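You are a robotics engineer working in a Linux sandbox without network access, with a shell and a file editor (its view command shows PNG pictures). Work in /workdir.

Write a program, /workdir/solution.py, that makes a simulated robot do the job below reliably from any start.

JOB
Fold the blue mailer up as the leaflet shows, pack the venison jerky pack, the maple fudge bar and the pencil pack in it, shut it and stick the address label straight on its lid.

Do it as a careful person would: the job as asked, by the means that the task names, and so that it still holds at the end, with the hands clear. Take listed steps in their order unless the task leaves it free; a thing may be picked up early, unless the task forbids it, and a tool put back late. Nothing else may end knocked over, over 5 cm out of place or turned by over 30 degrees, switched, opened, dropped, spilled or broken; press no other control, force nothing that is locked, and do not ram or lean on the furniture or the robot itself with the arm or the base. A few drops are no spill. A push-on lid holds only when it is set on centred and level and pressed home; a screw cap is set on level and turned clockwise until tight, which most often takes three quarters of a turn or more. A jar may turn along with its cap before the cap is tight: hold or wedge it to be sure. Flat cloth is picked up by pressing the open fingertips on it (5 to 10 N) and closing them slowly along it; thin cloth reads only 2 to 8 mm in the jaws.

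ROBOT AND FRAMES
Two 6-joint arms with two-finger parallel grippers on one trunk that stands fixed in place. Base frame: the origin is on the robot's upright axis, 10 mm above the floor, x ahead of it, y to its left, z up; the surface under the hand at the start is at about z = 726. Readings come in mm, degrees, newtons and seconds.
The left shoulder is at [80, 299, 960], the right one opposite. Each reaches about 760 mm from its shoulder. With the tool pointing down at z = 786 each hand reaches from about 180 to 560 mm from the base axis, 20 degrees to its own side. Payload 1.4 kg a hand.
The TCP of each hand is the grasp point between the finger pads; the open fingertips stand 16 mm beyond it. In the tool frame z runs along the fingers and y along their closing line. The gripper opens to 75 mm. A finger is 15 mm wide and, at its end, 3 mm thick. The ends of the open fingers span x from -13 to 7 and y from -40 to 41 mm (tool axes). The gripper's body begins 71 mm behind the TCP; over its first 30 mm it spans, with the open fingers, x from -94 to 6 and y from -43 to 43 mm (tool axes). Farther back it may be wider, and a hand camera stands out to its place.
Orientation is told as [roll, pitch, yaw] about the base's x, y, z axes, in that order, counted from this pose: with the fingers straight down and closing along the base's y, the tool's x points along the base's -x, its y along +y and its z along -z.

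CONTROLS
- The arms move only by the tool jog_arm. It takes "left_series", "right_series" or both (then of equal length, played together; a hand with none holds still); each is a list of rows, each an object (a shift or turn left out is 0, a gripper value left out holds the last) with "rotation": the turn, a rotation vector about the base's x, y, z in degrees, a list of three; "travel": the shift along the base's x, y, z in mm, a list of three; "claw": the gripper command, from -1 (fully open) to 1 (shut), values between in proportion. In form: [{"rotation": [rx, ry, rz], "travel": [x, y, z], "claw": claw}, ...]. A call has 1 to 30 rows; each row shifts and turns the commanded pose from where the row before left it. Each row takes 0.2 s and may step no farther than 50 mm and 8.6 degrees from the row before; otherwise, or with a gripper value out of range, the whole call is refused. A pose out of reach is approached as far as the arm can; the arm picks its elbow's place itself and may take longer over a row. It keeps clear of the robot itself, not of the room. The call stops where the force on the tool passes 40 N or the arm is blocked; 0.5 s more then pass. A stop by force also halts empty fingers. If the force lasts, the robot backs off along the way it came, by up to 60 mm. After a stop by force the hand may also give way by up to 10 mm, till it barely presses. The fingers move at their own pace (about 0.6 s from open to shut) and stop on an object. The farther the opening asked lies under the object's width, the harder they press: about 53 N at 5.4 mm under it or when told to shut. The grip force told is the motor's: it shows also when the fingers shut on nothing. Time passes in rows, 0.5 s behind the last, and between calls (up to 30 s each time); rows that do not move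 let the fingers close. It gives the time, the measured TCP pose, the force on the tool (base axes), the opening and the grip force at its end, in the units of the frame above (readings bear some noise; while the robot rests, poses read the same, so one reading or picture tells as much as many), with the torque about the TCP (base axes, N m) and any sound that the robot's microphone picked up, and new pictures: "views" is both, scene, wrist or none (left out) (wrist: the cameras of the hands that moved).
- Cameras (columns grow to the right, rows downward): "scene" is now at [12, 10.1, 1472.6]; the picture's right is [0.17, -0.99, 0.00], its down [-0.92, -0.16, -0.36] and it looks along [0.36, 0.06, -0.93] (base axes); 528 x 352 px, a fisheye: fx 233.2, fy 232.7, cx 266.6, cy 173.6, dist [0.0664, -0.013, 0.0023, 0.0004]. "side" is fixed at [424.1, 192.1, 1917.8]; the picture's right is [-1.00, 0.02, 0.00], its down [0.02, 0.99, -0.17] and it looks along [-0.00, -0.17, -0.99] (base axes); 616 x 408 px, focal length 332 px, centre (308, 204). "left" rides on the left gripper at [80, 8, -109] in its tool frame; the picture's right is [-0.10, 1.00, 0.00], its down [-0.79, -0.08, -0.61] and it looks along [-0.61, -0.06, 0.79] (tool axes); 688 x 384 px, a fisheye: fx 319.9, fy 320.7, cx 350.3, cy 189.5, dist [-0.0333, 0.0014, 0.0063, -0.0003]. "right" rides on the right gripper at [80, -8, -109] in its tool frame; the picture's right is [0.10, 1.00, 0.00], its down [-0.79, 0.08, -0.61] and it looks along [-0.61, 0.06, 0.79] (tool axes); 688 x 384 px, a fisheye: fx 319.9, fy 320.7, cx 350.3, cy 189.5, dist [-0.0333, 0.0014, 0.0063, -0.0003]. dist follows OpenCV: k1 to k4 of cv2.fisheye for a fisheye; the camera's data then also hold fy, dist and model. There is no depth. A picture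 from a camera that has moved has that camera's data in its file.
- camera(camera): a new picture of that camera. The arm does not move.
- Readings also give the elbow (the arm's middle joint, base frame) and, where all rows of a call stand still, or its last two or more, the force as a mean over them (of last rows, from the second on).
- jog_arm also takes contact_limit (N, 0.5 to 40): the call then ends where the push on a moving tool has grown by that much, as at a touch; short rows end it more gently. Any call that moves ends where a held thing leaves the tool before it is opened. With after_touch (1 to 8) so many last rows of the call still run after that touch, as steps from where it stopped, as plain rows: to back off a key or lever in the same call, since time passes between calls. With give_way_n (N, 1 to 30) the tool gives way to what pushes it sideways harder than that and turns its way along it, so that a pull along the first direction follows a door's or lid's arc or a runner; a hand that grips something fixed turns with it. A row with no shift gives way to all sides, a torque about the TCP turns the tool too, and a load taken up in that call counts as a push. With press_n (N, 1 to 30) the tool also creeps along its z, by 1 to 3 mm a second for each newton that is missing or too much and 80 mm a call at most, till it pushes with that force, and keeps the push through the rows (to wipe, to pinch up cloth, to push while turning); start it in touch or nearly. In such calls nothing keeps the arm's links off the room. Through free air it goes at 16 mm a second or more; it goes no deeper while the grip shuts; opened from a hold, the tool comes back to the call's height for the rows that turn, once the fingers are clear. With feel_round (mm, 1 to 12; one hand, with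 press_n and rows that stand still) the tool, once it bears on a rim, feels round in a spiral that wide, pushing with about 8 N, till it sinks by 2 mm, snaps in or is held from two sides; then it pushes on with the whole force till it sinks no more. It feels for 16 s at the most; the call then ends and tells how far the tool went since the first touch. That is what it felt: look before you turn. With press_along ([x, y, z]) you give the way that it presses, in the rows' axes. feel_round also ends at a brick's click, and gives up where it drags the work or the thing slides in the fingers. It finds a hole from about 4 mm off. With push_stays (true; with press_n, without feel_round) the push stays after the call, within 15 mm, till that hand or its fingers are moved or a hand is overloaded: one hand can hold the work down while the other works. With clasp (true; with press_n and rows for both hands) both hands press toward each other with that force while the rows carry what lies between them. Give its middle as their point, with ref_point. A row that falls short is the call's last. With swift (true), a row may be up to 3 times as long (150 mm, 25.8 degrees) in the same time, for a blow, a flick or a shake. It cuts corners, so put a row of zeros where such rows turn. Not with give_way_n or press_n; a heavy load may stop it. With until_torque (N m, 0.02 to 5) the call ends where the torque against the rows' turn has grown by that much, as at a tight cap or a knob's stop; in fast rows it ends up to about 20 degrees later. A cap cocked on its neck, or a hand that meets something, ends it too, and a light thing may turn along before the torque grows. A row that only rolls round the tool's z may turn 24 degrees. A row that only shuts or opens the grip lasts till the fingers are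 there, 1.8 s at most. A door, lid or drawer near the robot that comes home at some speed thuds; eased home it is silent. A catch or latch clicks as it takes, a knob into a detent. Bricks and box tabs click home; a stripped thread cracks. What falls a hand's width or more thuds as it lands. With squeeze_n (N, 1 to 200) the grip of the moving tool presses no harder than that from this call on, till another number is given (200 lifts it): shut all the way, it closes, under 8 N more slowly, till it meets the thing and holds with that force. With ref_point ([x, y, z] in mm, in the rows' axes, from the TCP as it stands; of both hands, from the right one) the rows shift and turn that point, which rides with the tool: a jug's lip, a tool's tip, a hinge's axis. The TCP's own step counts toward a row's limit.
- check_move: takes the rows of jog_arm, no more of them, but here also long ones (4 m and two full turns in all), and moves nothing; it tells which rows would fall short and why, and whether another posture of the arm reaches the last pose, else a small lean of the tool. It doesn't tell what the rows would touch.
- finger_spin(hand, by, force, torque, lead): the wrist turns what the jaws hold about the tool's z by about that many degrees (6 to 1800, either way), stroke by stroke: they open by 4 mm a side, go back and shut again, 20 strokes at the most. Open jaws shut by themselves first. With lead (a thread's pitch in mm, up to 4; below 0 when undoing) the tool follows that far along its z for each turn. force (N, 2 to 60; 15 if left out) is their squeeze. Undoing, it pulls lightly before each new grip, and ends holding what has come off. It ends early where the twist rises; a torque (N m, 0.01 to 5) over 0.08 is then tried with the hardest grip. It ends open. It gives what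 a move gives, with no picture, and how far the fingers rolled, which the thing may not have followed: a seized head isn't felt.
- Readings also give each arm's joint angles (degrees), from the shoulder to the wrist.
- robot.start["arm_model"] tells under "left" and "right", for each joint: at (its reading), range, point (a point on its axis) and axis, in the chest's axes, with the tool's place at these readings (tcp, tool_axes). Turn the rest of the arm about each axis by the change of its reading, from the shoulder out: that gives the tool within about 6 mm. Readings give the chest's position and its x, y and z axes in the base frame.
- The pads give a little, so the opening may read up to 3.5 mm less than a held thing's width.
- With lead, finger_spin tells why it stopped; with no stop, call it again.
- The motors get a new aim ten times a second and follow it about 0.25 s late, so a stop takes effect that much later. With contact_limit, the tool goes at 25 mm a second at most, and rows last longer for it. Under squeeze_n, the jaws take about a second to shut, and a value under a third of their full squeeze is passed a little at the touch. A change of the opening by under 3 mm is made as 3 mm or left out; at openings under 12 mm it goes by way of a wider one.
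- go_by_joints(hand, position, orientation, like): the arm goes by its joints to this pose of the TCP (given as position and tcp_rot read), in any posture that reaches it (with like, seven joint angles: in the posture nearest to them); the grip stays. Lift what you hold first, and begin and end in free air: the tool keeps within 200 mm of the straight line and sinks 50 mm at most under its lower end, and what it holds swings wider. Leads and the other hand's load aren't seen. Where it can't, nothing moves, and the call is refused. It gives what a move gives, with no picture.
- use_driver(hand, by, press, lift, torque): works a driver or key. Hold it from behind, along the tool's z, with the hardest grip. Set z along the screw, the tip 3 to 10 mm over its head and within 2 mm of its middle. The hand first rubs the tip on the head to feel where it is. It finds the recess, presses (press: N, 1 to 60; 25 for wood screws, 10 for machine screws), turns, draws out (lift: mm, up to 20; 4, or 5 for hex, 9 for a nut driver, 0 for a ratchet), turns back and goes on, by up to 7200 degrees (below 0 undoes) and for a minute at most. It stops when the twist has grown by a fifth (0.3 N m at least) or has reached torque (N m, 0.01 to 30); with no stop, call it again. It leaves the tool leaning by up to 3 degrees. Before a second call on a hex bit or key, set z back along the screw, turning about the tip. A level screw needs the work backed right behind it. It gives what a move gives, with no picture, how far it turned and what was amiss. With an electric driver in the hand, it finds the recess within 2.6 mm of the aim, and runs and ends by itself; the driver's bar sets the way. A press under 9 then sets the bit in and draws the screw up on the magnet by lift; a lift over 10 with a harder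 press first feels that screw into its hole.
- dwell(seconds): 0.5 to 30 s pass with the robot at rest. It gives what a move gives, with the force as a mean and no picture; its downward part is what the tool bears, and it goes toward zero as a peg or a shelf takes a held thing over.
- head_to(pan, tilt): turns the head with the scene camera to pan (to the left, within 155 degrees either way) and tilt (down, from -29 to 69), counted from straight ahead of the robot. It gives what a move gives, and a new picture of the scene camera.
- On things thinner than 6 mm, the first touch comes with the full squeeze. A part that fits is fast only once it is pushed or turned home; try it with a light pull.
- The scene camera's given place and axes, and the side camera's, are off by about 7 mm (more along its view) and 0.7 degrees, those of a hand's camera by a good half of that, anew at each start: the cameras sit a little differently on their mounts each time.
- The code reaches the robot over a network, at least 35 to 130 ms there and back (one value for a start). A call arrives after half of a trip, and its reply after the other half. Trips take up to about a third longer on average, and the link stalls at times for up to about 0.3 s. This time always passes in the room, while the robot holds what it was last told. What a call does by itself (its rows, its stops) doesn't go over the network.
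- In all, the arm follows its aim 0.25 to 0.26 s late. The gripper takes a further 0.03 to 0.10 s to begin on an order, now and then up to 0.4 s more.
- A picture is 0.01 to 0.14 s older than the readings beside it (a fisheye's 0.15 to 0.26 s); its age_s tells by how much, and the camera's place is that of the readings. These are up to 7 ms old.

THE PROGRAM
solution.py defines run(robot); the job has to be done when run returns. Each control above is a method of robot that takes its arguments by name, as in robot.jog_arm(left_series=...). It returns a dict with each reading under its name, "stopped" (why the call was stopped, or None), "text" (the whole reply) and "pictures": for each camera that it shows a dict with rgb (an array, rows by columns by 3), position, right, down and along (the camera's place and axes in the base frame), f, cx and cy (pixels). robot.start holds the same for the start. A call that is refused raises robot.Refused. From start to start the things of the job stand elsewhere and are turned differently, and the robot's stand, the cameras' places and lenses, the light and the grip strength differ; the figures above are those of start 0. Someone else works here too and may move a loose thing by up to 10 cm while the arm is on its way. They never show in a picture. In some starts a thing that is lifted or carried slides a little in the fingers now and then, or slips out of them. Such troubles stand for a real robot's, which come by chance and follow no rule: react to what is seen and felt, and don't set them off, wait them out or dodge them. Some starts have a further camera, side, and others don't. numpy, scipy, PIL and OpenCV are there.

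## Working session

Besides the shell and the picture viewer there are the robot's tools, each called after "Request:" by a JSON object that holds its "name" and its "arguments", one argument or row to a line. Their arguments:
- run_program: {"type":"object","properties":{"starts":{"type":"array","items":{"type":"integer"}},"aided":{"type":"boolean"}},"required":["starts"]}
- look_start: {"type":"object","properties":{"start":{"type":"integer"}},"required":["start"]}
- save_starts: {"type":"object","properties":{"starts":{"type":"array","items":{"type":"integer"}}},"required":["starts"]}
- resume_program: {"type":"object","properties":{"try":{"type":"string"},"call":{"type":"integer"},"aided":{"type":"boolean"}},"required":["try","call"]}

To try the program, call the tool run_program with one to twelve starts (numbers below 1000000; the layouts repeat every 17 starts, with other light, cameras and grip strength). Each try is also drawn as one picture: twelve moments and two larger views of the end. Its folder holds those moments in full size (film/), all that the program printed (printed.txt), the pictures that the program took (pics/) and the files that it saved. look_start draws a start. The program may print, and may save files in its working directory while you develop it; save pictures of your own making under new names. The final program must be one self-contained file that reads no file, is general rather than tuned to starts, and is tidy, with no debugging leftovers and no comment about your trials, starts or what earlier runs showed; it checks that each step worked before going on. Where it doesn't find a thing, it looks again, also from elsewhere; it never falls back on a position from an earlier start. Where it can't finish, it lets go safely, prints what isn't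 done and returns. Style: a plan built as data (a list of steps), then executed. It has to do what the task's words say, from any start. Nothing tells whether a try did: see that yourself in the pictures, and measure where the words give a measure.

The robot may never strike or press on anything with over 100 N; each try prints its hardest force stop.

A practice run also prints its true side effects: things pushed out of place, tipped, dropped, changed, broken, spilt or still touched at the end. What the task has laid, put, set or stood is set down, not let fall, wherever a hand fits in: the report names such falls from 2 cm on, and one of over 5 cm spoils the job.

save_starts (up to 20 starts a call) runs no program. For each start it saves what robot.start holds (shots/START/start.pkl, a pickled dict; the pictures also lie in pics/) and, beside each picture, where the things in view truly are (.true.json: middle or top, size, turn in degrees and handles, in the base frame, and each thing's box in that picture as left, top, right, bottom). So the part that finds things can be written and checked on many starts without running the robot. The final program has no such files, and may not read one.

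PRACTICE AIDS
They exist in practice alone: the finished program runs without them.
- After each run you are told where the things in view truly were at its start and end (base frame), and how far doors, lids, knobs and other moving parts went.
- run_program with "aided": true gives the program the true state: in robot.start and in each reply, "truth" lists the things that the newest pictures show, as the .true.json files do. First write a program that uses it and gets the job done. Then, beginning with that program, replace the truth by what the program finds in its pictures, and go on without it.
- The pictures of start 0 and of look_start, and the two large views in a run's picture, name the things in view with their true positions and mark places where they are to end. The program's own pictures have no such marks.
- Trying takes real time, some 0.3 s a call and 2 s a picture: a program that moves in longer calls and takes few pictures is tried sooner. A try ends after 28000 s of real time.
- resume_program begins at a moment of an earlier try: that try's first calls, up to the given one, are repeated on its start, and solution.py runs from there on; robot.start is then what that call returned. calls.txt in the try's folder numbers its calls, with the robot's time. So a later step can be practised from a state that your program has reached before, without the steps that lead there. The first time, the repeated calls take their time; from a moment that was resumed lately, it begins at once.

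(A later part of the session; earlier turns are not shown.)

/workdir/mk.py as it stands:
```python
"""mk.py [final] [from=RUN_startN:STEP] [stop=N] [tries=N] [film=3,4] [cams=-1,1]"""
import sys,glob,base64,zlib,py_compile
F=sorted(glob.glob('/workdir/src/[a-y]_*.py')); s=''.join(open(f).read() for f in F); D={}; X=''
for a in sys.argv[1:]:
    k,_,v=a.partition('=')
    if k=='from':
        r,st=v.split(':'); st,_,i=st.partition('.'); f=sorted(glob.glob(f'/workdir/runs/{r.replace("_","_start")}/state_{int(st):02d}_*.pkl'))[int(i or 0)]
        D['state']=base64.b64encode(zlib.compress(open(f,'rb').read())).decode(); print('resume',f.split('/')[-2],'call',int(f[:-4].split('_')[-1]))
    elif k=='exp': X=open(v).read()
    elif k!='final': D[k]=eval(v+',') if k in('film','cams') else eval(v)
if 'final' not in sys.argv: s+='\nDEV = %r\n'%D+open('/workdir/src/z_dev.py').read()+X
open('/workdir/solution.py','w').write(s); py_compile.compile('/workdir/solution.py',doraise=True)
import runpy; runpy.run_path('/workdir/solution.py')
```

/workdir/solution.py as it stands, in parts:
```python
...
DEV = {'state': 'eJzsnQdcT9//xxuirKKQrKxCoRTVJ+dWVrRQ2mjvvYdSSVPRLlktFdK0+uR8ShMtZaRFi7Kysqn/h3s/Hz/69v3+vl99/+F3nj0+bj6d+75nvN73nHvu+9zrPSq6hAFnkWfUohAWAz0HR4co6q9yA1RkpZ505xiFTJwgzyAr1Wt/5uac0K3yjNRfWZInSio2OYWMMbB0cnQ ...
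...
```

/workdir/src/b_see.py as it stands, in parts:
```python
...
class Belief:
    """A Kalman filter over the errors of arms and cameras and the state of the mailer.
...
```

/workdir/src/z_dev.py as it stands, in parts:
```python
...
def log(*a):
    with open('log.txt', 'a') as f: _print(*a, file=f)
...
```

Request:
{"name": "resume_program", "arguments": {
  "try": "099_start3009",
  "call": 371,
  "aided": true
}}

```text
start 3009: the program ran to its end; ended at 755 s after 22 calls; force stops 0; side effects: none; picture: runs/100_start3009/film.png
truly, at the start (base frame, mm): blue mailer middle [344.0, 66.0, 746.0], turned -126.0 degrees; venison jerky pack middle [338.0, 408.0, 757.0], turned -72.0 degrees; blue mailer inside top [347.0, 64.0, 748.0], turned -126.0 degrees; maple fudge bar middle [415.0, 430.0, 757.0], turned -74.0 degrees; pencil pack middle [492.0, 452.0, 757.0], turned -76.0 degrees; address label middle [300.0, -380.0, 820.0], turned -94.0 degrees; label feeder middle [340.0, -383.0, 782.0], turned -94.0 degrees; treat tray middle [415.0, 430.0, 749.0], turned -74.0 degrees; blue mailer right lid wing middle [430.0, -137.0, 746.0], turned to 0.0 degrees (shut 90.0, open 0.0); blue mailer right inner wall middle [218.0, -107.0, 746.0], turned to 0.0 degrees (shut 90.0, open 0.0); blue mailer right back ear middle [349.0, -87.0, 746.0], turned to 0.0 degrees (shut 90.0, open 0.0); blue mailer right wall top middle [241.0, -76.0, 746.0], turned to 0.0 degrees (shut 90.0, open 0.0); blue mailer right outer wall middle [265.0, -43.0, 746.0], turned to -0.0 degrees (shut 90.0, open 0.0); blue mailer left front ear middle [338.0, 220.0, 746.0], turned to -0.0 degrees (shut 90.0, open 0.0); blue mailer lid middle [497.0, -44.0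, 746.0], turned to -0.0 degrees (shut 90.0, open 0.0); blue mailer tuck flap middle [570.0, -97.0, 746.0], turned to -0.0 degrees (shut 90.0, open 0.0)
truly, at the end (base frame, mm): blue mailer middle [421.0, -10.0, 746.0], turned -89.0 degrees; venison jerky pack middle [425.0, -7.0, 756.0], turned 91.0 degrees; blue mailer inside top [425.0, -10.0, 748.0], turned -89.0 degrees; maple fudge bar middle [424.0, -7.0, 772.0], turned 91.0 degrees; pencil pack middle [423.0, -8.0, 788.0], turned 91.0 degrees; address label middle [300.0, -380.0, 820.0], turned -94.0 degrees; label feeder middle [340.0, -383.0, 782.0], turned -94.0 degrees; treat tray middle [415.0, 430.0, 749.0], turned -74.0 degrees; blue mailer right wall top middle [422.0, -105.0, 819.0], turned to 90.6 degrees (shut 90.0, open 0.0); blue mailer left wall top middle [420.0, 85.0, 819.0], turned to 91.0 degrees (shut 90.0, open 0.0); blue mailer right lid wing middle [416.0, -98.0, 815.0], turned to 88.8 degrees (shut 90.0, open 0.0); blue mailer left lid wing middle [414.0, 77.0, 815.0], turned to 88.8 degrees (shut 90.0, open 0.0); blue mailer right outer wall middle [422.0, -109.0, 783.0], turned to 89.6 degrees (shut 90.0, open 0.0); blue mailer right front ear middle [389.0, -106.0, 782.0], turned to 89.5 degrees (shut 90.0, open 0.0); blue mailer left outer wall middle [420.0, 88.0, 783.0], turned to 89.6 degrees (shut 90.0, open 0.0); blue mailer right inner wall middle [422.0, -102.0, 783.0], turned to 88.9 degrees (shut 90.0, open 0.0)
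truly, parts that move: blue mailer right lid wing turns from 90 (shut) to 0 (open) degrees: 0 at the start, 0 to 90.8 on the way, 88.8 at the end; blue mailer right inner wall turns from 90 (shut) to 0 (open) degrees: 0 at the start, 0 to 107.4 on the way, 88.9 at the end; blue mailer right back ear turns from 90 (shut) to 0 (open) degrees: 0 at the start, 0 to 147.8 on the way, 89.5 at the end; blue mailer right wall top turns from 90 (shut) to 0 (open) degrees: 0 at the start, 0 to 99 on the way, 90.6 at the end; blue mailer right outer wall turns from 90 (shut) to 0 (open) degrees: -0 at the start, -0 to 90.3 on the way, 89.6 at the end; blue mailer left front ear turns from 90 (shut) to 0 (open) degrees: -0 at the start, -42.8 to 143.8 on the way, 89.5 at the end; blue mailer lid turns from 90 (shut) to 0 (open) degrees: -0 at the start, -0.1 to 86.3 on the way, 67.6 at the end; blue mailer tuck flap turns from 90 (shut) to 0 (open) degrees: -0 at the start, -4.8 to 3.2 on the way, 1.6 at the end
```

```bash
cd /workdir && grep "peek\|inspect\|!!" runs/100_start3009/log.txt | cut -c1-170; cat > exp/blind.py <<'E'

Belief.try_update = lambda self, views, reach, least: log('   least', least)
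E
python3 mk.py from=099_3009:16.1 exp=exp/blind.py
```

```text
   375 peek [415.6  -7.2 743.2 -88.9] err [-2.4  2.8 -1.8  0.1] row 93/90 fit 0.61
   393 inspect 0.95 [418.4  -8.5 743.2 -89.2] err [-2.6  1.5 -1.8 -0.2] lfe 85/90 low 93/90 fit 0.92
!! halt
resume 099_start3009 call 371
```

Request:
{"name": "resume_program", "arguments": {
  "try": "099_start3009",
  "call": 371,
  "aided": true
}}

```text
start 3009: the program ran to its end; ended at 1106 s after 239 calls; force stops 0; side effects: none; picture: runs/101_start3009/film.png
truly, at the start (base frame, mm): blue mailer middle [344.0, 66.0, 746.0], turned -126.0 degrees; venison jerky pack middle [338.0, 408.0, 757.0], turned -72.0 degrees; blue mailer inside top [347.0, 64.0, 748.0], turned -126.0 degrees; maple fudge bar middle [415.0, 430.0, 757.0], turned -74.0 degrees; pencil pack middle [492.0, 452.0, 757.0], turned -76.0 degrees; address label middle [300.0, -380.0, 820.0], turned -94.0 degrees; label feeder middle [340.0, -383.0, 782.0], turned -94.0 degrees; treat tray middle [415.0, 430.0, 749.0], turned -74.0 degrees; blue mailer right lid wing middle [430.0, -137.0, 746.0], turned to 0.0 degrees (shut 90.0, open 0.0); blue mailer right inner wall middle [218.0, -107.0, 746.0], turned to 0.0 degrees (shut 90.0, open 0.0); blue mailer right back ear middle [349.0, -87.0, 746.0], turned to 0.0 degrees (shut 90.0, open 0.0); blue mailer right wall top middle [241.0, -76.0, 746.0], turned to 0.0 degrees (shut 90.0, open 0.0); blue mailer right outer wall middle [265.0, -43.0, 746.0], turned to -0.0 degrees (shut 90.0, open 0.0); blue mailer left front ear middle [338.0, 220.0, 746.0], turned to -0.0 degrees (shut 90.0, open 0.0); blue mailer lid middle [497.0, -44.0, 746.0], turned to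 -0.0 degrees (shut 90.0, open 0.0); blue mailer tuck flap middle [570.0, -97.0, 746.0], turned to -0.0 degrees (shut 90.0, open 0.0)
truly, at the end (base frame, mm): blue mailer middle [440.0, -6.0, 746.0], turned -87.0 degrees; venison jerky pack middle [444.0, -2.0, 756.0], turned 93.0 degrees; blue mailer inside top [444.0, -6.0, 748.0], turned -87.0 degrees; maple fudge bar middle [443.0, -3.0, 772.0], turned 94.0 degrees; pencil pack middle [442.0, -4.0, 788.0], turned 94.0 degrees; address label middle [444.0, -29.0, 819.0], turned -89.0 degrees; label feeder middle [340.0, -383.0, 782.0], turned -94.0 degrees; treat tray middle [415.0, 430.0, 749.0], turned -74.0 degrees; blue mailer right wall top middle [445.0, -101.0, 819.0], turned to 90.6 degrees (shut 90.0, open 0.0); blue mailer left wall top middle [434.0, 89.0, 819.0], turned to 91.1 degrees (shut 90.0, open 0.0); blue mailer left outer wall middle [434.0, 92.0, 783.0], turned to 89.6 degrees (shut 90.0, open 0.0); blue mailer right outer wall middle [445.0, -104.0, 783.0], turned to 89.6 degrees (shut 90.0, open 0.0); blue mailer left lid wing middle [436.0, 81.0, 790.0], turned to 89.2 degrees (shut 90.0, open 0.0); blue mailer right lid wing middle [446.0, -93.0, 790.0], turned to 89.2 degrees (shut 90.0, open 0.0); blue mailer right inner wall middle [445.0, -97.0, 783.0], turned to 88.9 degrees (shut 90.0, open 0.0); blue mailer lid middle [440.0, -6.0, 817.0], turned to 91.4 degrees (shut 90.0, open 0.0)
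truly, parts that move: blue mailer right lid wing turns from 90 (shut) to 0 (open) degrees: 0 at the start, 0 to 90.3 on the way, 89.2 at the end; blue mailer right inner wall turns from 90 (shut) to 0 (open) degrees: 0 at the start, 0 to 88.9 on the way, 88.9 at the end; blue mailer right back ear turns from 90 (shut) to 0 (open) degrees: 0 at the start, 0 to 0 on the way, 0 at the end; blue mailer right wall top turns from 90 (shut) to 0 (open) degrees: 0 at the start, 0 to 90.6 on the way, 90.6 at the end; blue mailer right outer wall turns from 90 (shut) to 0 (open) degrees: -0 at the start, -0 to 89.6 on the way, 89.6 at the end; blue mailer left front ear turns from 90 (shut) to 0 (open) degrees: -0 at the start, -0 to 89.5 on the way, 89.5 at the end; blue mailer lid turns from 90 (shut) to 0 (open) degrees: -0 at the start, -1 to 91.4 on the way, 91.4 at the end; blue mailer tuck flap turns from 90 (shut) to 0 (open) degrees: -0 at the start, -3.9 to 103.5 on the way, 88.2 at the end
```

```bash
cd /workdir && grep "!!" runs/101_start3009/log.txt | cut -c1-170 | uniq -c; python3 mk.py final && cp solution.py /tmp/solution_final_v2.py && rm -rf /tmp/src_102 && cp -r src /tmp/src_102 && md5sum solution.py && diff /tmp/solution_final_v1.py solution.py; grep -c "DEV\|pickle\|log(" solution.py; grep -n "log(" solution.py | cut -c1-140
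```

```text
      3 !! lead the lid's wings into the box: the mailer does not show where it was
      3 !! crease the tuck flap: the mailer does not show where it was
      1 !! bend the tuck flap farther: the mailer does not show where it was
      3 !! tuck the flap in: the mailer does not show where it was
      3 !! stick the address label on the lid: the mailer does not show where it was
      1 !! END t1106 clicks 2 ven[-3, 4, 10] y0 t0 map[-2, 3, 26] y1 t0 pen[-1, 2, 42] y1 t0 add[23, 2, 73] y-2 t2
      1 !! Not done: bend the tuck flap farther
7cec12e418f13e6dda658741ff3a301a  solution.py
326a327
> EDGE_ON = 0.1  # the sine of the flattest angle at which a panel's blue face still shows
644c645,646
<                 fits.append(abs(miss) < 2.5 * noise)
---
>                 facing = (unit(points - view.eye) * rots[EDGE_PANEL[index], :, 2]).sum(1)
>                 fits.append((abs(miss) < 2.5 * noise)[abs(facing) > EDGE_ON])
1241a1244
>         self.doubted = []  # the places at which the hands' cameras missed the mailer during this step
1351c1354,1356
<         """Check and sharpen the mailer's place with the cameras of the hands that are about to touch it."""
---
>         """Check and sharpen the mailer's place with the cameras of the hands that are about to touch it.
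>         Their view counts for less each time that a look with all three cameras has proved its doubt idle."""
>         idle = sum(apart(frame, self.belief.frame) < 8 for frame in self.doubted)
1353,1354c1358,1360
<         if not self.belief.try_update([self.picture(side) for side in sides], 20, 0.55):
<             raise Trouble("the mailer is not where it was")
---
>         if not self.belief.try_update([self.picture(side) for side in sides], 20, 0.4 if idle else 0.55) and idle < 3:
>             self.doubted.append(self.belief.frame)
>             raise Trouble("the mailer does not show where it was")
1629c1635
<         self.attempts, known = -1, len(self.facts)
---
>         self.attempts, self.doubted, known = -1, [], len(self.facts)
1
634:        for pixels in np.r_[reach, np.geomspace(reach, 2.5, int(2.5 * np.log(reach / 2.5)) + 2), 2.5]:
```

Request:
{"name": "run_program", "arguments": {
  "starts": [3012,3013,3014,3015,3016,3017,3018,3019,3020,3021,3022,3023]
}}

```text
start 3012: the program ran to its end; ended at 1026 s after 508 calls; force stops 0; side effects: none; picture: runs/102_start3012/film.png
truly, at the start (base frame, mm): blue mailer middle [375.0, 26.0, 739.0], turned -102.0 degrees; venison jerky pack middle [339.0, 407.0, 749.0], turned -55.0 degrees; blue mailer inside top [379.0, 26.0, 740.0], turned -102.0 degrees; maple fudge bar middle [406.0, 450.0, 749.0], turned -57.0 degrees; pencil pack middle [473.0, 494.0, 749.0], turned -59.0 degrees; address label middle [373.0, -386.0, 812.0], turned -59.0 degrees; label feeder middle [407.0, -365.0, 775.0], turned -59.0 degrees; blue mailer right inner wall middle [329.0, -183.0, 739.0], turned to 0.0 degrees (shut 90.0, open 0.0); blue mailer right wall top middle [337.0, -144.0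, 739.0], turned to 0.0 degrees (shut 90.0, open 0.0); treat tray middle [406.0, 450.0, 742.0], turned -57.0 degrees; blue mailer right outer wall middle [346.0, -105.0, 739.0], turned to -0.0 degrees (shut 90.0, open 0.0); blue mailer right back ear middle [441.0, -112.0, 739.0], turned to 0.0 degrees (shut 90.0, open 0.0); blue mailer right front ear middle [257.0, -72.0, 739.0], turned to -0.0 degrees (shut 90.0, open 0.0); blue mailer right lid wing middle [535.0, -126.0, 739.0], turned to 0.0 degrees (shut 90.0, open 0.0); blue mailer left inner wall middle [421.0, 235.0, 739.0], turned to 0.0 degrees (shut 90.0, open 0.0); blue mailer left front ear middle [309.0, 165.0, 739.0], turned to -0.0 degrees (shut 90.0, open 0.0)
truly, at the end (base frame, mm): blue mailer middle [427.0, 26.0, 739.0], turned -82.0 degrees; venison jerky pack middle [435.0, 28.0, 748.0], turned 98.0 degrees; blue mailer inside top [431.0, 26.0, 740.0], turned -82.0 degrees; maple fudge bar middle [433.0, 27.0, 764.0], turned 98.0 degrees; pencil pack middle [431.0, 29.0, 780.0], turned 98.0 degrees; address label middle [430.0, -1.0, 811.0], turned -82.0 degrees; label feeder middle [407.0, -365.0, 775.0], turned -59.0 degrees; treat tray middle [406.0, 450.0, 742.0], turned -57.0 degrees; blue mailer left wall top middle [415.0, 120.0, 812.0], turned to 92.6 degrees (shut 90.0, open 0.0); blue mailer right wall top middle [440.0, -69.0, 812.0], turned to 90.9 degrees (shut 90.0, open 0.0); blue mailer left outer wall middle [414.0, 123.0, 776.0], turned to 89.7 degrees (shut 90.0, open 0.0); blue mailer right front ear middle [408.0, -73.0, 774.0], turned to 89.5 degrees (shut 90.0, open 0.0); blue mailer right outer wall middle [441.0, -72.0, 776.0], turned to 89.6 degrees (shut 90.0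, open 0.0); blue mailer left back ear middle [446.0, 124.0, 773.0], turned to 89.5 degrees (shut 90.0, open 0.0); blue mailer left lid wing middle [417.0, 113.0, 782.0], turned to 88.8 degrees (shut 90.0, open 0.0); blue mailer left inner wall middle [415.0, 116.0, 776.0], turned to 87.3 degrees (shut 90.0, open 0.0)
truly, parts that move: blue mailer right inner wall turns from 90 (shut) to 0 (open) degrees: 0 at the start, 0 to 105.7 on the way, 88.5 at the end; blue mailer right wall top turns from 90 (shut) to 0 (open) degrees: 0 at the start, 0 to 99.2 on the way, 90.9 at the end; blue mailer right outer wall turns from 90 (shut) to 0 (open) degrees: -0 at the start, -0 to 90.3 on the way, 89.6 at the end; blue mailer right back ear turns from 90 (shut) to 0 (open) degrees: 0 at the start, 0 to 145.5 on the way, 89.5 at the end; blue mailer right front ear turns from 90 (shut) to 0 (open) degrees: -0 at the start, -23.8 to 143.3 on the way, 89.5 at the end; blue mailer right lid wing turns from 90 (shut) to 0 (open) degrees: 0 at the start, 0 to 93.2 on the way, 89.2 at the end; blue mailer left inner wall turns from 90 (shut) to 0 (open) degrees: 0 at the start, 0 to 108.1 on the way, 87.3 at the end; blue mailer left front ear turns from 90 (shut) to 0 (open) degrees: -0 at the start, -23.8 to 143.6 on the way, 89.5 at the end

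start 3013: the program ran to its end; ended at 1280 s after 719 calls; force stops 1, the hardest at 46 N; side effects: camp label on the floor; picture: runs/102_start3013/film.png
truly, at the start (base frame, mm): blue mailer middle [418.0, 33.0, 746.0], turned -85.0 degrees; venison jerky pack middle [652.0, 446.0, 757.0], turned 113.0 degrees; blue mailer inside top [422.0, 34.0, 748.0], turned -85.0 degrees; maple fudge bar middle [577.0, 417.0, 757.0], turned 111.0 degrees; pencil pack middle [502.0, 389.0, 757.0], turned 109.0 degrees; address label middle [393.0, -334.0, 820.0], turned -126.0 degrees; label feeder middle [425.0, -358.0, 782.0], turned -126.0 degrees; blue mailer right inner wall middle [435.0, -180.0, 746.0], turned to 0.0 degrees (shut 90.0, open 0.0); blue mailer right wall top middle [432.0, -141.0, 746.0], turned to 0.0 degrees (shut 90.0, open 0.0); blue mailer right front ear middle [334.0, -95.0, 746.0], turned to -0.0 degrees (shut 90.0, open 0.0); blue mailer left inner wall middle [400.0, 247.0, 746.0], turned to 0.0 degrees (shut 90.0, open 0.0); blue mailer right outer wall middle [429.0, -101.0, 746.0], turned to -0.0 degrees (shut 90.0, open 0.0); blue mailer left wall top middle [403.0, 208.0, 746.0], turned to 0.0 degrees (shut 90.0, open 0.0); blue mailer left front ear middle [314.0, 146.0, 746.0], turned to -0.0 degrees (shut 90.0, open 0.0); treat tray middle [577.0, 417.0, 749.0], turned 111.0 degrees; blue mailer right back ear middle [522.0, -80.0, 746.0], turned to 0.0 degrees (shut 90.0, open 0.0)
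truly, at the end (base frame, mm): blue mailer middle [444.0, 36.0, 746.0], turned -88.0 degrees; venison jerky pack middle [450.0, 34.0, 772.0], turned 91.0 degrees; blue mailer inside top [448.0, 37.0, 748.0], turned -88.0 degrees; maple fudge bar middle [449.0, 32.0, 756.0], turned 91.0 degrees; pencil pack middle [450.0, 37.0, 788.0], turned -88.0 degrees; address label middle [151.0, -532.0, 10.0], turned -159.0 degrees; label feeder middle [425.0, -358.0, 782.0], turned -125.0 degrees; blue mailer right wall top middle [446.0, -59.0, 819.0], turned to 92.6 degrees (shut 90.0, open 0.0); blue mailer left wall top middle [441.0, 132.0, 820.0], turned to 84.9 degrees (shut 90.0, open 0.0); treat tray middle [577.0, 417.0, 749.0], turned 111.0 degrees; blue mailer right front ear middle [413.0, -60.0, 782.0], turned to 89.5 degrees (shut 90.0, open 0.0); blue mailer right outer wall middle [446.0, -62.0, 783.0], turned to 89.6 degrees (shut 90.0, open 0.0); blue mailer right lid wing middle [448.0, -51.0, 790.0], turned to 89.2 degrees (shut 90.0, open 0.0); blue mailer right inner wall middle [446.0, -55.0, 783.0], turned to 86.9 degrees (shut 90.0, open 0.0); blue mailer left outer wall middle [441.0, 135.0, 783.0], turned to 89.6 degrees (shut 90.0, open 0.0); blue mailer left front ear middle [408.0, 131.0, 782.0], turned to 89.5 degrees (shut 90.0, open 0.0)
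truly, parts that move: blue mailer right inner wall turns from 90 (shut) to 0 (open) degrees: 0 at the start, -0.1 to 106.2 on the way, 86.9 at the end; blue mailer right wall top turns from 90 (shut) to 0 (open) degrees: 0 at the start, -0.1 to 99 on the way, 92.6 at the end; blue mailer right front ear turns from 90 (shut) to 0 (open) degrees: -0 at the start, -27.9 to 143.8 on the way, 89.5 at the end; blue mailer left inner wall turns from 90 (shut) to 0 (open) degrees: 0 at the start, 0 to 106.4 on the way, 94.5 at the end; blue mailer right outer wall turns from 90 (shut) to 0 (open) degrees: -0 at the start, -0 to 90.3 on the way, 89.6 at the end; blue mailer left wall top turns from 90 (shut) to 0 (open) degrees: 0 at the start, 0 to 88.5 on the way, 84.9 at the end; blue mailer left front ear turns from 90 (shut) to 0 (open) degrees: -0 at the start, -27.9 to 143.5 on the way, 89.5 at the end; blue mailer right back ear turns from 90 (shut) to 0 (open) degrees: 0 at the start, 0 to 145.8 on the way, 89.5 at the end
stick the address label on the lid: stopped in row 1 (right hand): the force on the tool passed its limit at 46 N (the readings are from after the stop); the commanded pose is now the measured one
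stick the address label on the lid: the address label is nowhere to be seen
stick the address label on the lid: the address label is nowhere to be seen
stick the address label on the lid: the address label is nowhere to be seen
stick the address label on the lid: the address label is nowhere to be seen
stick the address label on the lid: the address label is nowhere to be seen
stick the address label on the lid: the address label is nowhere to be seen
stick the address label on the lid: the address label is nowhere to be seen
stick the address label on the lid: the address label is nowhere to be seen
Not done: stick the address label on the lid
Not done: leave the lid shut

start 3014: the program ran to its end; ended at 997 s after 530 calls; force stops 0; side effects: none; picture: runs/102_start3014/film.png
truly, at the start (base frame, mm): blue mailer middle [339.0, -25.0, 742.0], turned -73.0 degrees; venison jerky pack middle [484.0, 369.0, 753.0], turned -4.0 degrees; blue mailer inside top [343.0, -24.0, 744.0], turned -73.0 degrees; maple fudge bar middle [492.0, 448.0, 753.0], turned -6.0 degrees; pencil pack middle [500.0, 528.0, 753.0], turned -8.0 degrees; address label middle [428.0, -342.0, 816.0], turned -65.0 degrees; blue mailer front wall middle [248.0, -53.0, 742.0], turned to 0.0 degrees (shut 90.0, open 0.0); blue mailer left inner wall middle [276.0, 180.0, 742.0], turned to 0.0 degrees (shut 90.0, open 0.0); blue mailer left front ear middle [213.0, 64.0, 742.0], turned to -0.0 degrees (shut 90.0, open 0.0); blue mailer left wall top middle [288.0, 142.0, 742.0], turned to 0.0 degrees (shut 90.0, open 0.0); blue mailer left outer wall middle [299.0, 104.0, 742.0], turned to -0.0 degrees (shut 90.0, open 0.0); blue mailer right front ear middle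 [284.0, -168.0, 742.0], turned to -0.0 degrees (shut 90.0, open 0.0); blue mailer back wall middle [430.0, 3.0, 742.0], turned to -0.0 degrees (shut 90.0, open 0.0); blue mailer right outer wall middle [378.0, -154.0, 742.0], turned to -0.0 degrees (shut 90.0, open 0.0); blue mailer left back ear middle [393.0, 119.0, 742.0], turned to 0.0 degrees (shut 90.0, open 0.0); blue mailer right wall top middle [390.0, -192.0, 742.0], turned to 0.0 degrees (shut 90.0, open 0.0)
truly, at the end (base frame, mm): blue mailer middle [442.0, 22.0, 742.0], turned -71.0 degrees; venison jerky pack middle [448.0, 27.0, 752.0], turned -70.0 degrees; blue mailer inside top [446.0, 23.0, 744.0], turned -71.0 degrees; maple fudge bar middle [446.0, 24.0, 768.0], turned -70.0 degrees; pencil pack middle [450.0, 22.0, 784.0], turned -71.0 degrees; address label middle [451.0, -1.0, 815.0], turned -71.0 degrees; label feeder middle [465.0, -326.0, 778.0], turned -65.0 degrees; treat tray middle [492.0, 448.0, 745.0], turned -6.0 degrees; blue mailer left wall top middle [411.0, 112.0, 816.0], turned to 86.7 degrees (shut 90.0, open 0.0); blue mailer right wall top middle [474.0, -68.0, 815.0], turned to 90.8 degrees (shut 90.0, open 0.0); blue mailer left back ear middle [441.0, 122.0, 777.0], turned to 89.5 degrees (shut 90.0, open 0.0); blue mailer left outer wall middle [410.0, 115.0, 779.0], turned to 89.6 degrees (shut 90.0, open 0.0); blue mailer right front ear middle [443.0, -78.0, 778.0], turned to 89.5 degrees (shut 90.0, open 0.0); blue mailer left lid wing middle [415.0, 105.0, 786.0], turned to 89.2 degrees (shut 90.0, open 0.0); blue mailer left inner wall middle [412.0, 108.0, 780.0], turned to 92.7 degrees (shut 90.0, open 0.0); blue mailer left front ear middle [380.0, 101.0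, 778.0], turned to 89.5 degrees (shut 90.0, open 0.0)
truly, parts that move: blue mailer front wall turns from 90 (shut) to 0 (open) degrees: 0 at the start, 0 to 147.4 on the way, 89.4 at the end; blue mailer left inner wall turns from 90 (shut) to 0 (open) degrees: 0 at the start, 0 to 109.8 on the way, 92.7 at the end; blue mailer left front ear turns from 90 (shut) to 0 (open) degrees: -0 at the start, -28.3 to 143 on the way, 89.5 at the end; blue mailer left wall top turns from 90 (shut) to 0 (open) degrees: 0 at the start, 0 to 89.6 on the way, 86.7 at the end; blue mailer left outer wall turns from 90 (shut) to 0 (open) degrees: -0 at the start, -0 to 90.3 on the way, 89.6 at the end; blue mailer right front ear turns from 90 (shut) to 0 (open) degrees: -0 at the start, -28.3 to 143.9 on the way, 89.5 at the end; blue mailer back wall turns from 90 (shut) to 0 (open) degrees: -0 at the start, -0 to 91.8 on the way, 90.9 at the end; blue mailer right outer wall turns from 90 (shut) to 0 (open) degrees: -0 at the start, -0 to 90.3 on the way, 89.6 at the end
pack the maple fudge bar: the left hand does not hold the maple fudge bar
pack the pencil pack: the left hand does not hold the pencil pack
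pack the pencil pack: the pencil pack is not where it was

start 3015: the program ran to its end; ended at 935 s after 488 calls; force stops 0; side effects: none; picture: runs/102_start3015/film.png
truly, at the start (base frame, mm): blue mailer middle [341.0, -70.0, 744.0], turned -107.0 degrees; venison jerky pack middle [508.0, 330.0, 754.0], turned -39.0 degrees; blue mailer inside top [344.0, -71.0, 745.0], turned -107.0 degrees; maple fudge bar middle [561.0, 390.0, 754.0], turned -41.0 degrees; pencil pack middle [614.0, 450.0, 754.0], turned -43.0 degrees; address label middle [393.0, -436.0, 817.0], turned -71.0 degrees; blue mailer front wall middle [250.0, -42.0, 744.0], turned to -0.0 degrees (shut 90.0, open 0.0); blue mailer back wall middle [432.0, -99.0, 744.0], turned to -0.0 degrees (shut 90.0, open 0.0); blue mailer right outer wall middle [300.0, -199.0, 744.0], turned to -0.0 degrees (shut 90.0, open 0.0); blue mailer right front ear middle [214.0, -158.0, 744.0], turned to -0.0 degrees (shut 90.0, open 0.0); blue mailer left outer wall middle [381.0, 58.0, 744.0], turned to -0.0 degrees (shut 90.0, open 0.0); blue mailer right back ear middle [394.0, -214.0, 744.0], turned to 0.0 degrees (shut 90.0, open 0.0); blue mailer left front ear middle [287.0, 74.0, 744.0], turned to -0.0 degrees (shut 90.0, open 0.0); blue mailer right wall top middle [288.0, -237.0, 744.0], turned to 0.0 degrees (shut 90.0, open 0.0); blue mailer left back ear middle [467.0, 17.0, 744.0], turned to 0.0 degrees (shut 90.0, open 0.0); blue mailer left wall top middle [393.0, 96.0, 744.0], turned to 0.0 degrees (shut 90.0, open 0.0)
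truly, at the end (base frame, mm): blue mailer middle [425.0, -5.0, 744.0], turned -89.0 degrees; venison jerky pack middle [433.0, -5.0, 753.0], turned -89.0 degrees; blue mailer inside top [429.0, -5.0, 745.0], turned -89.0 degrees; maple fudge bar middle [433.0, -5.0, 769.0], turned -89.0 degrees; pencil pack middle [431.0, -9.0, 785.0], turned -89.0 degrees; address label middle [424.0, -30.0, 816.0], turned -90.0 degrees; label feeder middle [431.0, -422.0, 780.0], turned -71.0 degrees; blue mailer left wall top middle [423.0, 90.0, 817.0], turned to 89.6 degrees (shut 90.0, open 0.0); blue mailer right wall top middle [427.0, -100.0, 817.0], turned to 91.0 degrees (shut 90.0, open 0.0); treat tray middle [561.0, 390.0, 747.0], turned -41.0 degrees; blue mailer left outer wall middle [423.0, 93.0, 781.0], turned to 89.6 degrees (shut 90.0, open 0.0); blue mailer right outer wall middle [427.0, -104.0, 781.0], turned to 89.6 degrees (shut 90.0, open 0.0); blue mailer right front ear middle [394.0, -101.0, 779.0], turned to 89.5 degrees (shut 90.0, open 0.0); blue mailer left front ear middle [390.0, 89.0, 779.0], turned to 89.5 degrees (shut 90.0, open 0.0); blue mailer left lid wing middle [425.0, 82.0, 787.0], turned to 89.2 degrees (shut 90.0, open 0.0); blue mailer left inner wall middle [423.0, 86.0, 781.0], turned to 89.9 degrees (shut 90.0, open 0.0)
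truly, parts that move: blue mailer front wall turns from 90 (shut) to 0 (open) degrees: -0 at the start, -0 to 147 on the way, 89.3 at the end; blue mailer back wall turns from 90 (shut) to 0 (open) degrees: -0 at the start, -0 to 91 on the way, 91 at the end; blue mailer right outer wall turns from 90 (shut) to 0 (open) degrees: -0 at the start, -0 to 90.3 on the way, 89.6 at the end; blue mailer right front ear turns from 90 (shut) to 0 (open) degrees: -0 at the start, -27.9 to 143.8 on the way, 89.5 at the end; blue mailer left outer wall turns from 90 (shut) to 0 (open) degrees: -0 at the start, -0 to 90.3 on the way, 89.6 at the end; blue mailer right back ear turns from 90 (shut) to 0 (open) degrees: 0 at the start, 0 to 145.8 on the way, 89.5 at the end; blue mailer left front ear turns from 90 (shut) to 0 (open) degrees: -0 at the start, -27.9 to 142.9 on the way, 89.5 at the end; blue mailer right wall top turns from 90 (shut) to 0 (open) degrees: 0 at the start, 0 to 99.1 on the way, 91 at the end

start 3016: the program ran to its end; ended at 988 s after 492 calls; force stops 0; side effects: none; picture: runs/102_start3016/film.png
truly, at the start (base frame, mm): blue mailer middle [384.0, -113.0, 736.0], turned -109.0 degrees; venison jerky pack middle [284.0, 289.0, 747.0], turned -82.0 degrees; blue mailer inside top [388.0, -114.0, 738.0], turned -109.0 degrees; maple fudge bar middle [363.0, 296.0, 747.0], turned -84.0 degrees; pencil pack middle [443.0, 304.0, 747.0], turned -86.0 degrees; address label middle [378.0, -419.0, 810.0], turned -78.0 degrees; blue mailer front wall middle [294.0, -82.0, 736.0], turned to 0.0 degrees (shut 90.0, open 0.0); blue mailer left front ear middle [334.0, 32.0, 736.0], turned to -0.0 degrees (shut 90.0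, open 0.0); blue mailer right front ear middle [256.0, -198.0, 736.0], turned to -0.0 degrees (shut 90.0, open 0.0); blue mailer left outer wall middle [427.0, 15.0, 736.0], turned to -0.0 degrees (shut 90.0, open 0.0); blue mailer right outer wall middle [340.0, -241.0, 736.0], turned to -0.0 degrees (shut 90.0, open 0.0); blue mailer back wall middle [474.0, -144.0, 736.0], turned to -0.0 degrees (shut 90.0, open 0.0); blue mailer left wall top middle [440.0, 52.0, 736.0], turned to 0.0 degrees (shut 90.0, open 0.0); blue mailer left back ear middle [512.0, -29.0, 736.0], turned to 0.0 degrees (shut 90.0, open 0.0); blue mailer right wall top middle [327.0, -279.0, 736.0], turned to 0.0 degrees (shut 90.0, open 0.0); blue mailer right back ear middle [434.0, -258.0, 736.0], turned to 0.0 degrees (shut 90.0, open 0.0)
truly, at the end (base frame, mm): blue mailer middle [414.0, -14.0, 736.0], turned -90.0 degrees; venison jerky pack middle [423.0, -10.0, 746.0], turned 90.0 degrees; maple fudge bar middle [421.0, -11.0, 762.0], turned 90.0 degrees; pencil pack middle [422.0, -12.0, 778.0], turned 90.0 degrees; address label middle [408.0, -40.0, 809.0], turned -91.0 degrees; label feeder middle [418.0, -411.0, 772.0], turned -78.0 degrees; treat tray middle [363.0, 296.0, 739.0], turned -84.0 degrees; blue mailer left wall top middle [414.0, 81.0, 809.0], turned to 91.0 degrees (shut 90.0, open 0.0); blue mailer right wall top middle [413.0, -109.0, 809.0], turned to 90.7 degrees (shut 90.0, open 0.0); blue mailer left outer wall middle [414.0, 85.0, 773.0], turned to 89.6 degrees (shut 90.0, open 0.0); blue mailer left front ear middle [381.0, 81.0, 772.0], turned to 89.5 degrees (shut 90.0, open 0.0); blue mailer right outer wall middle [413.0, -113.0, 773.0], turned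 to 89.6 degrees (shut 90.0, open 0.0); blue mailer left lid wing middle [416.0, 73.0, 780.0], turned to 89.0 degrees (shut 90.0, open 0.0); blue mailer left inner wall middle [414.0, 78.0, 773.0], turned to 88.6 degrees (shut 90.0, open 0.0); blue mailer right front ear middle [381.0, -109.0, 772.0], turned to 89.5 degrees (shut 90.0, open 0.0); blue mailer left back ear middle [446.0, 81.0, 771.0], turned to 89.5 degrees (shut 90.0, open 0.0)
truly, parts that move: blue mailer front wall turns from 90 (shut) to 0 (open) degrees: 0 at the start, 0 to 153.1 on the way, 89.3 at the end; blue mailer left front ear turns from 90 (shut) to 0 (open) degrees: -0 at the start, -50.8 to 143.3 on the way, 89.5 at the end; blue mailer right front ear turns from 90 (shut) to 0 (open) degrees: -0 at the start, -50.8 to 143 on the way, 89.5 at the end; blue mailer left outer wall turns from 90 (shut) to 0 (open) degrees: -0 at the start, -0 to 90.3 on the way, 89.6 at the end; blue mailer right outer wall turns from 90 (shut) to 0 (open) degrees: -0 at the start, -0 to 90.3 on the way, 89.6 at the end; blue mailer back wall turns from 90 (shut) to 0 (open) degrees: -0 at the start, -0 to 92.1 on the way, 91 at the end; blue mailer left wall top turns from 90 (shut) to 0 (open) degrees: 0 at the start, 0 to 97.2 on the way, 91 at the end; blue mailer left back ear turns from 90 (shut) to 0 (open) degrees: 0 at the start, 0 to 146 on the way, 89.5 at the end

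start 3017: the program ran to its end; ended at 997 s after 509 calls; force stops 0; side effects: none; picture: runs/102_start3017/film.png
truly, at the start (base frame, mm): blue mailer middle [438.0, -55.0, 741.0], turned -113.0 degrees; venison jerky pack middle [423.0, 403.0, 751.0], turned 164.0 degrees; blue mailer inside top [442.0, -56.0, 742.0], turned -113.0 degrees; maple fudge bar middle [398.0, 326.0, 751.0], turned 162.0 degrees; pencil pack middle [374.0, 250.0, 751.0], turned 160.0 degrees; address label middle [448.0, -411.0, 814.0], turned -120.0 degrees; label feeder middle [484.0, -431.0, 777.0], turned -120.0 degrees; treat tray middle [398.0, 326.0, 744.0], turned 162.0 degrees; blue mailer right inner wall middle [354.0, -252.0, 741.0], turned to 0.0 degrees (shut 90.0, open 0.0); blue mailer left front ear middle [399.0, 94.0, 741.0], turned to -0.0 degrees (shut 90.0, open 0.0); blue mailer right wall top middle [369.0, -215.0, 741.0], turned to 0.0 degrees (shut 90.0, open 0.0); blue mailer left inner wall middle [522.0, 142.0, 741.0], turned to 0.0 degrees (shut 90.0, open 0.0); blue mailer left wall top middle [507.0, 106.0, 741.0], turned to 0.0 degrees (shut 90.0, open 0.0); blue mailer left outer wall middle [491.0, 69.0, 741.0], turned to -0.0 degrees (shut 90.0, open 0.0); blue mailer right outer wall middle [385.0, -179.0, 741.0], turned to -0.0 degrees (shut 90.0, open 0.0); blue mailer front wall middle [351.0, -17.0, 741.0], turned to 0.0 degrees (shut 90.0, open 0.0)
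truly, at the end (base frame, mm): blue mailer middle [421.0, -8.0, 741.0], turned -89.0 degrees; venison jerky pack middle [429.0, -9.0, 750.0], turned 90.0 degrees; blue mailer inside top [425.0, -8.0, 742.0], turned -89.0 degrees; maple fudge bar middle [427.0, -10.0, 766.0], turned 90.0 degrees; pencil pack middle [428.0, -9.0, 782.0], turned 91.0 degrees; address label middle [417.0, -29.0, 813.0], turned -91.0 degrees; treat tray middle [398.0, 326.0, 744.0], turned 162.0 degrees; label feeder middle [484.0, -431.0, 777.0], turned -120.0 degrees; blue mailer left wall top middle [420.0, 87.0, 814.0], turned to 88.3 degrees (shut 90.0, open 0.0); blue mailer right wall top middle [422.0, -103.0, 814.0], turned to 89.7 degrees (shut 90.0, open 0.0); blue mailer left outer wall middle [420.0, 90.0, 778.0], turned to 89.6 degrees (shut 90.0, open 0.0); blue mailer left front ear middle [387.0, 87.0, 776.0], turned to 89.5 degrees (shut 90.0, open 0.0); blue mailer right outer wall middle [422.0, -107.0, 778.0], turned to 89.6 degrees (shut 90.0, open 0.0); blue mailer right front ear middle [389.0, -104.0, 776.0], turned to 89.5 degrees (shut 90.0, open 0.0); blue mailer left lid wing middle [421.0, 79.0, 784.0], turned to 89.1 degrees (shut 90.0, open 0.0); blue mailer left inner wall middle [420.0, 83.0, 778.0], turned to 91.2 degrees (shut 90.0, open 0.0)
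truly, parts that move: blue mailer right inner wall turns from 90 (shut) to 0 (open) degrees: 0 at the start, 0 to 105.9 on the way, 89.8 at the end; blue mailer left front ear turns from 90 (shut) to 0 (open) degrees: -0 at the start, -27.9 to 143.8 on the way, 89.5 at the end; blue mailer right wall top turns from 90 (shut) to 0 (open) degrees: 0 at the start, 0 to 99.2 on the way, 89.7 at the end; blue mailer left inner wall turns from 90 (shut) to 0 (open) degrees: 0 at the start, 0 to 109 on the way, 91.2 at the end; blue mailer left wall top turns from 90 (shut) to 0 (open) degrees: 0 at the start, 0 to 91.2 on the way, 88.3 at the end; blue mailer left outer wall turns from 90 (shut) to 0 (open) degrees: -0 at the start, -0 to 90.3 on the way, 89.6 at the end; blue mailer right outer wall turns from 90 (shut) to 0 (open) degrees: -0 at the start, -0 to 90.3 on the way, 89.6 at the end; blue mailer front wall turns from 90 (shut) to 0 (open) degrees: 0 at the start, 0 to 146.7 on the way, 89.3 at the end

start 3018: the program ran to its end; ended at 961 s after 476 calls; force stops 0; side effects: none; picture: runs/102_start3018/film.png
truly, at the start (base frame, mm): blue mailer middle [424.0, -51.0, 734.0], turned -81.0 degrees; venison jerky pack middle [502.0, 322.0, 744.0], turned -91.0 degrees; blue mailer inside top [428.0, -50.0, 735.0], turned -81.0 degrees; maple fudge bar middle [582.0, 319.0, 744.0], turned -93.0 degrees; pencil pack middle [662.0, 315.0, 744.0], turned -95.0 degrees; address label middle [437.0, -421.0, 807.0], turned -116.0 degrees; label feeder middle [473.0, -438.0, 770.0], turned -116.0 degrees; blue mailer right inner wall middle [459.0, -262.0, 734.0], turned to 0.0 degrees (shut 90.0, open 0.0); blue mailer right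 front ear middle [351.0, -186.0, 734.0], turned to -0.0 degrees (shut 90.0, open 0.0); blue mailer right wall top middle [452.0, -224.0, 734.0], turned to 0.0 degrees (shut 90.0, open 0.0); blue mailer right outer wall middle [446.0, -184.0, 734.0], turned to -0.0 degrees (shut 90.0, open 0.0); treat tray middle [582.0, 319.0, 737.0], turned -93.0 degrees; blue mailer left inner wall middle [390.0, 160.0, 734.0], turned to 0.0 degrees (shut 90.0, open 0.0)
truly, at the end (base frame, mm): blue mailer middle [423.0, -13.0, 734.0], turned -90.0 degrees; venison jerky pack middle [429.0, -9.0, 743.0], turned 90.0 degrees; blue mailer inside top [427.0, -13.0, 735.0], turned -90.0 degrees; maple fudge bar middle [428.0, -10.0, 759.0], turned -91.0 degrees; pencil pack middle [431.0, -9.0, 775.0], turned -91.0 degrees; address label middle [421.0, -34.0, 806.0], turned -90.0 degrees; label feeder middle [473.0, -438.0, 770.0], turned -116.0 degrees; blue mailer left wall top middle [423.0, 83.0, 807.0], turned to 93.2 degrees (shut 90.0, open 0.0); blue mailer right wall top middle [422.0, -108.0, 807.0], turned to 91.2 degrees (shut 90.0, open 0.0); treat tray middle [582.0, 319.0, 737.0], turned -93.0 degrees; blue mailer left outer wall middle [423.0, 86.0, 771.0], turned to 89.6 degrees (shut 90.0, open 0.0); blue mailer left front ear middle [390.0, 83.0, 769.0], turned to 89.5 degrees (shut 90.0, open 0.0); blue mailer right outer wall middle [422.0, -111.0, 771.0], turned to 89.6 degrees (shut 90.0, open 0.0); blue mailer right front ear middle [389.0, -108.0, 769.0], turned to 89.5 degrees (shut 90.0, open 0.0); blue mailer left lid wing middle [425.0, 75.0, 777.0], turned to 89.2 degrees (shut 90.0, open 0.0); blue mailer left inner wall middle [423.0, 79.0, 770.0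], turned to 86.2 degrees (shut 90.0, open 0.0)
truly, parts that move: blue mailer right inner wall turns from 90 (shut) to 0 (open) degrees: 0 at the start, 0 to 104.1 on the way, 88.2 at the end; blue mailer right front ear turns from 90 (shut) to 0 (open) degrees: -0 at the start, -33.6 to 143.7 on the way, 89.5 at the end; blue mailer right wall top turns from 90 (shut) to 0 (open) degrees: 0 at the start, 0 to 99 on the way, 91.2 at the end; blue mailer right outer wall turns from 90 (shut) to 0 (open) degrees: -0 at the start, -0 to 90.3 on the way, 89.6 at the end; blue mailer left inner wall turns from 90 (shut) to 0 (open) degrees: 0 at the start, 0 to 110.6 on the way, 86.2 at the end; blue mailer left outer wall turns from 90 (shut) to 0 (open) degrees: -0 at the start, -0 to 90.3 on the way, 89.6 at the end; blue mailer left wall top turns from 90 (shut) to 0 (open) degrees: 0 at the start, 0 to 94.1 on the way, 93.2 at the end; blue mailer left front ear turns from 90 (shut) to 0 (open) degrees: -0 at the start, -33.6 to 143.7 on the way, 89.5 at the end

start 3019: the program ran to its end; ended at 943 s after 479 calls; force stops 0; side effects: none; picture: runs/102_start3019/film.png
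truly, at the start (base frame, mm): blue mailer middle [439.0, -34.0, 735.0], turned -80.0 degrees; venison jerky pack middle [525.0, 415.0, 746.0], turned 120.0 degrees; blue mailer inside top [443.0, -33.0, 737.0], turned -80.0 degrees; maple fudge bar middle [454.0, 378.0, 746.0], turned 118.0 degrees; pencil pack middle [383.0, 341.0, 746.0], turned 116.0 degrees; address label middle [376.0, -412.0, 809.0], turned -98.0 degrees; blue mailer front wall middle [346.0, -50.0, 735.0], turned to 0.0 degrees (shut 90.0, open 0.0); blue mailer right front ear middle [367.0, -169.0, 735.0], turned to -0.0 degrees (shut 90.0, open 0.0); blue mailer right outer wall middle [462.0, -167.0, 735.0], turned to -0.0 degrees (shut 90.0, open 0.0); blue mailer left front ear middle [326.0, 70.0, 735.0], turned to -0.0 degrees (shut 90.0, open 0.0); blue mailer right wall top middle [469.0, -206.0, 735.0], turned to 0.0 degrees (shut 90.0, open 0.0); blue mailer right inner wall middle [475.0, -245.0, 735.0], turned to 0.0 degrees (shut 90.0, open 0.0); blue mailer left outer wall middle [417.0, 99.0, 735.0], turned to -0.0 degrees (shut 90.0, open 0.0); blue mailer back wall middle [534.0, -18.0, 735.0], turned to -0.0 degrees (shut 90.0, open 0.0); blue mailer right back ear middle [553.0, -138.0, 735.0], turned to 0.0 degrees (shut 90.0, open 0.0); blue mailer left wall top middle [410.0, 139.0, 735.0], turned to 0.0 degrees (shut 90.0, open 0.0)
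truly, at the end (base frame, mm): blue mailer middle [418.0, -7.0, 735.0], turned -88.0 degrees; venison jerky pack middle [425.0, -8.0, 745.0], turned 92.0 degrees; blue mailer inside top [422.0, -7.0, 737.0], turned -88.0 degrees; maple fudge bar middle [424.0, -4.0, 761.0], turned -88.0 degrees; pencil pack middle [423.0, -3.0, 777.0], turned -88.0 degrees; address label middle [412.0, -32.0, 807.0], turned -89.0 degrees; label feeder middle [416.0, -418.0, 771.0], turned -98.0 degrees; treat tray middle [454.0, 378.0, 738.0], turned 118.0 degrees; blue mailer left wall top middle [415.0, 88.0, 808.0], turned to 90.6 degrees (shut 90.0, open 0.0); blue mailer right wall top middle [420.0, -102.0, 808.0], turned to 91.4 degrees (shut 90.0, open 0.0); blue mailer left outer wall middle [415.0, 91.0, 772.0], turned to 89.6 degrees (shut 90.0, open 0.0); blue mailer left front ear middle [382.0, 87.0, 771.0], turned to 89.5 degrees (shut 90.0, open 0.0); blue mailer right outer wall middle [420.0, -106.0, 772.0], turned to 89.6 degrees (shut 90.0, open 0.0); blue mailer right front ear middle [387.0, -103.0, 771.0], turned to 89.5 degrees (shut 90.0, open 0.0); blue mailer left lid wing middle [417.0, 80.0, 779.0], turned to 89.2 degrees (shut 90.0, open 0.0); blue mailer left inner wall middle [415.0, 84.0, 772.0], turned to 88.8 degrees (shut 90.0, open 0.0)
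truly, parts that move: blue mailer front wall turns from 90 (shut) to 0 (open) degrees: 0 at the start, 0 to 147.6 on the way, 89.3 at the end; blue mailer right front ear turns from 90 (shut) to 0 (open) degrees: -0 at the start, -29.1 to 143.9 on the way, 89.5 at the end; blue mailer right outer wall turns from 90 (shut) to 0 (open) degrees: -0 at the start, -0 to 90.3 on the way, 89.6 at the end; blue mailer left front ear turns from 90 (shut) to 0 (open) degrees: -0 at the start, -29.1 to 143.7 on the way, 89.5 at the end; blue mailer right wall top turns from 90 (shut) to 0 (open) degrees: 0 at the start, 0 to 99.1 on the way, 91.4 at the end; blue mailer right inner wall turns from 90 (shut) to 0 (open) degrees: 0 at the start, -0.1 to 103.9 on the way, 88 at the end; blue mailer left outer wall turns from 90 (shut) to 0 (open) degrees: -0 at the start, -0 to 90.3 on the way, 89.6 at the end; blue mailer back wall turns from 90 (shut) to 0 (open) degrees: -0 at the start, -0 to 91.8 on the way, 91 at the end

start 3020: the program ran to its end; ended at 892 s after 450 calls; force stops 0; side effects: none; picture: runs/102_start3020/film.png
truly, at the start (base frame, mm): blue mailer middle [352.0, -4.0, 741.0], turned -89.0 degrees; venison jerky pack middle [437.0, 415.0, 752.0], turned -109.0 degrees; blue mailer inside top [356.0, -4.0, 743.0], turned -89.0 degrees; maple fudge bar middle [512.0, 386.0, 752.0], turned -111.0 degrees; pencil pack middle [586.0, 357.0, 752.0], turned -113.0 degrees; address label middle [381.0, -385.0, 815.0], turned -88.0 degrees; blue mailer right outer wall middle [354.0, -139.0, 741.0], turned to -0.0 degrees (shut 90.0, open 0.0); blue mailer right front ear middle [260.0, -127.0, 741.0], turned to -0.0 degrees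 (shut 90.0, open 0.0); blue mailer front wall middle [256.0, -6.0, 741.0], turned to 0.0 degrees (shut 90.0, open 0.0); blue mailer right wall top middle [355.0, -179.0, 741.0], turned to 0.0 degrees (shut 90.0, open 0.0); blue mailer right back ear middle [448.0, -123.0, 741.0], turned to 0.0 degrees (shut 90.0, open 0.0); blue mailer back wall middle [447.0, -2.0, 741.0], turned to -0.0 degrees (shut 90.0, open 0.0); blue mailer right inner wall middle [356.0, -218.0, 741.0], turned to 0.0 degrees (shut 90.0, open 0.0); blue mailer left front ear middle [255.0, 116.0, 741.0], turned to -0.0 degrees (shut 90.0, open 0.0); blue mailer left outer wall middle [349.0, 131.0, 741.0], turned to -0.0 degrees (shut 90.0, open 0.0); blue mailer right lid wing middle [543.0, -115.0, 741.0], turned to 0.0 degrees (shut 90.0, open 0.0)
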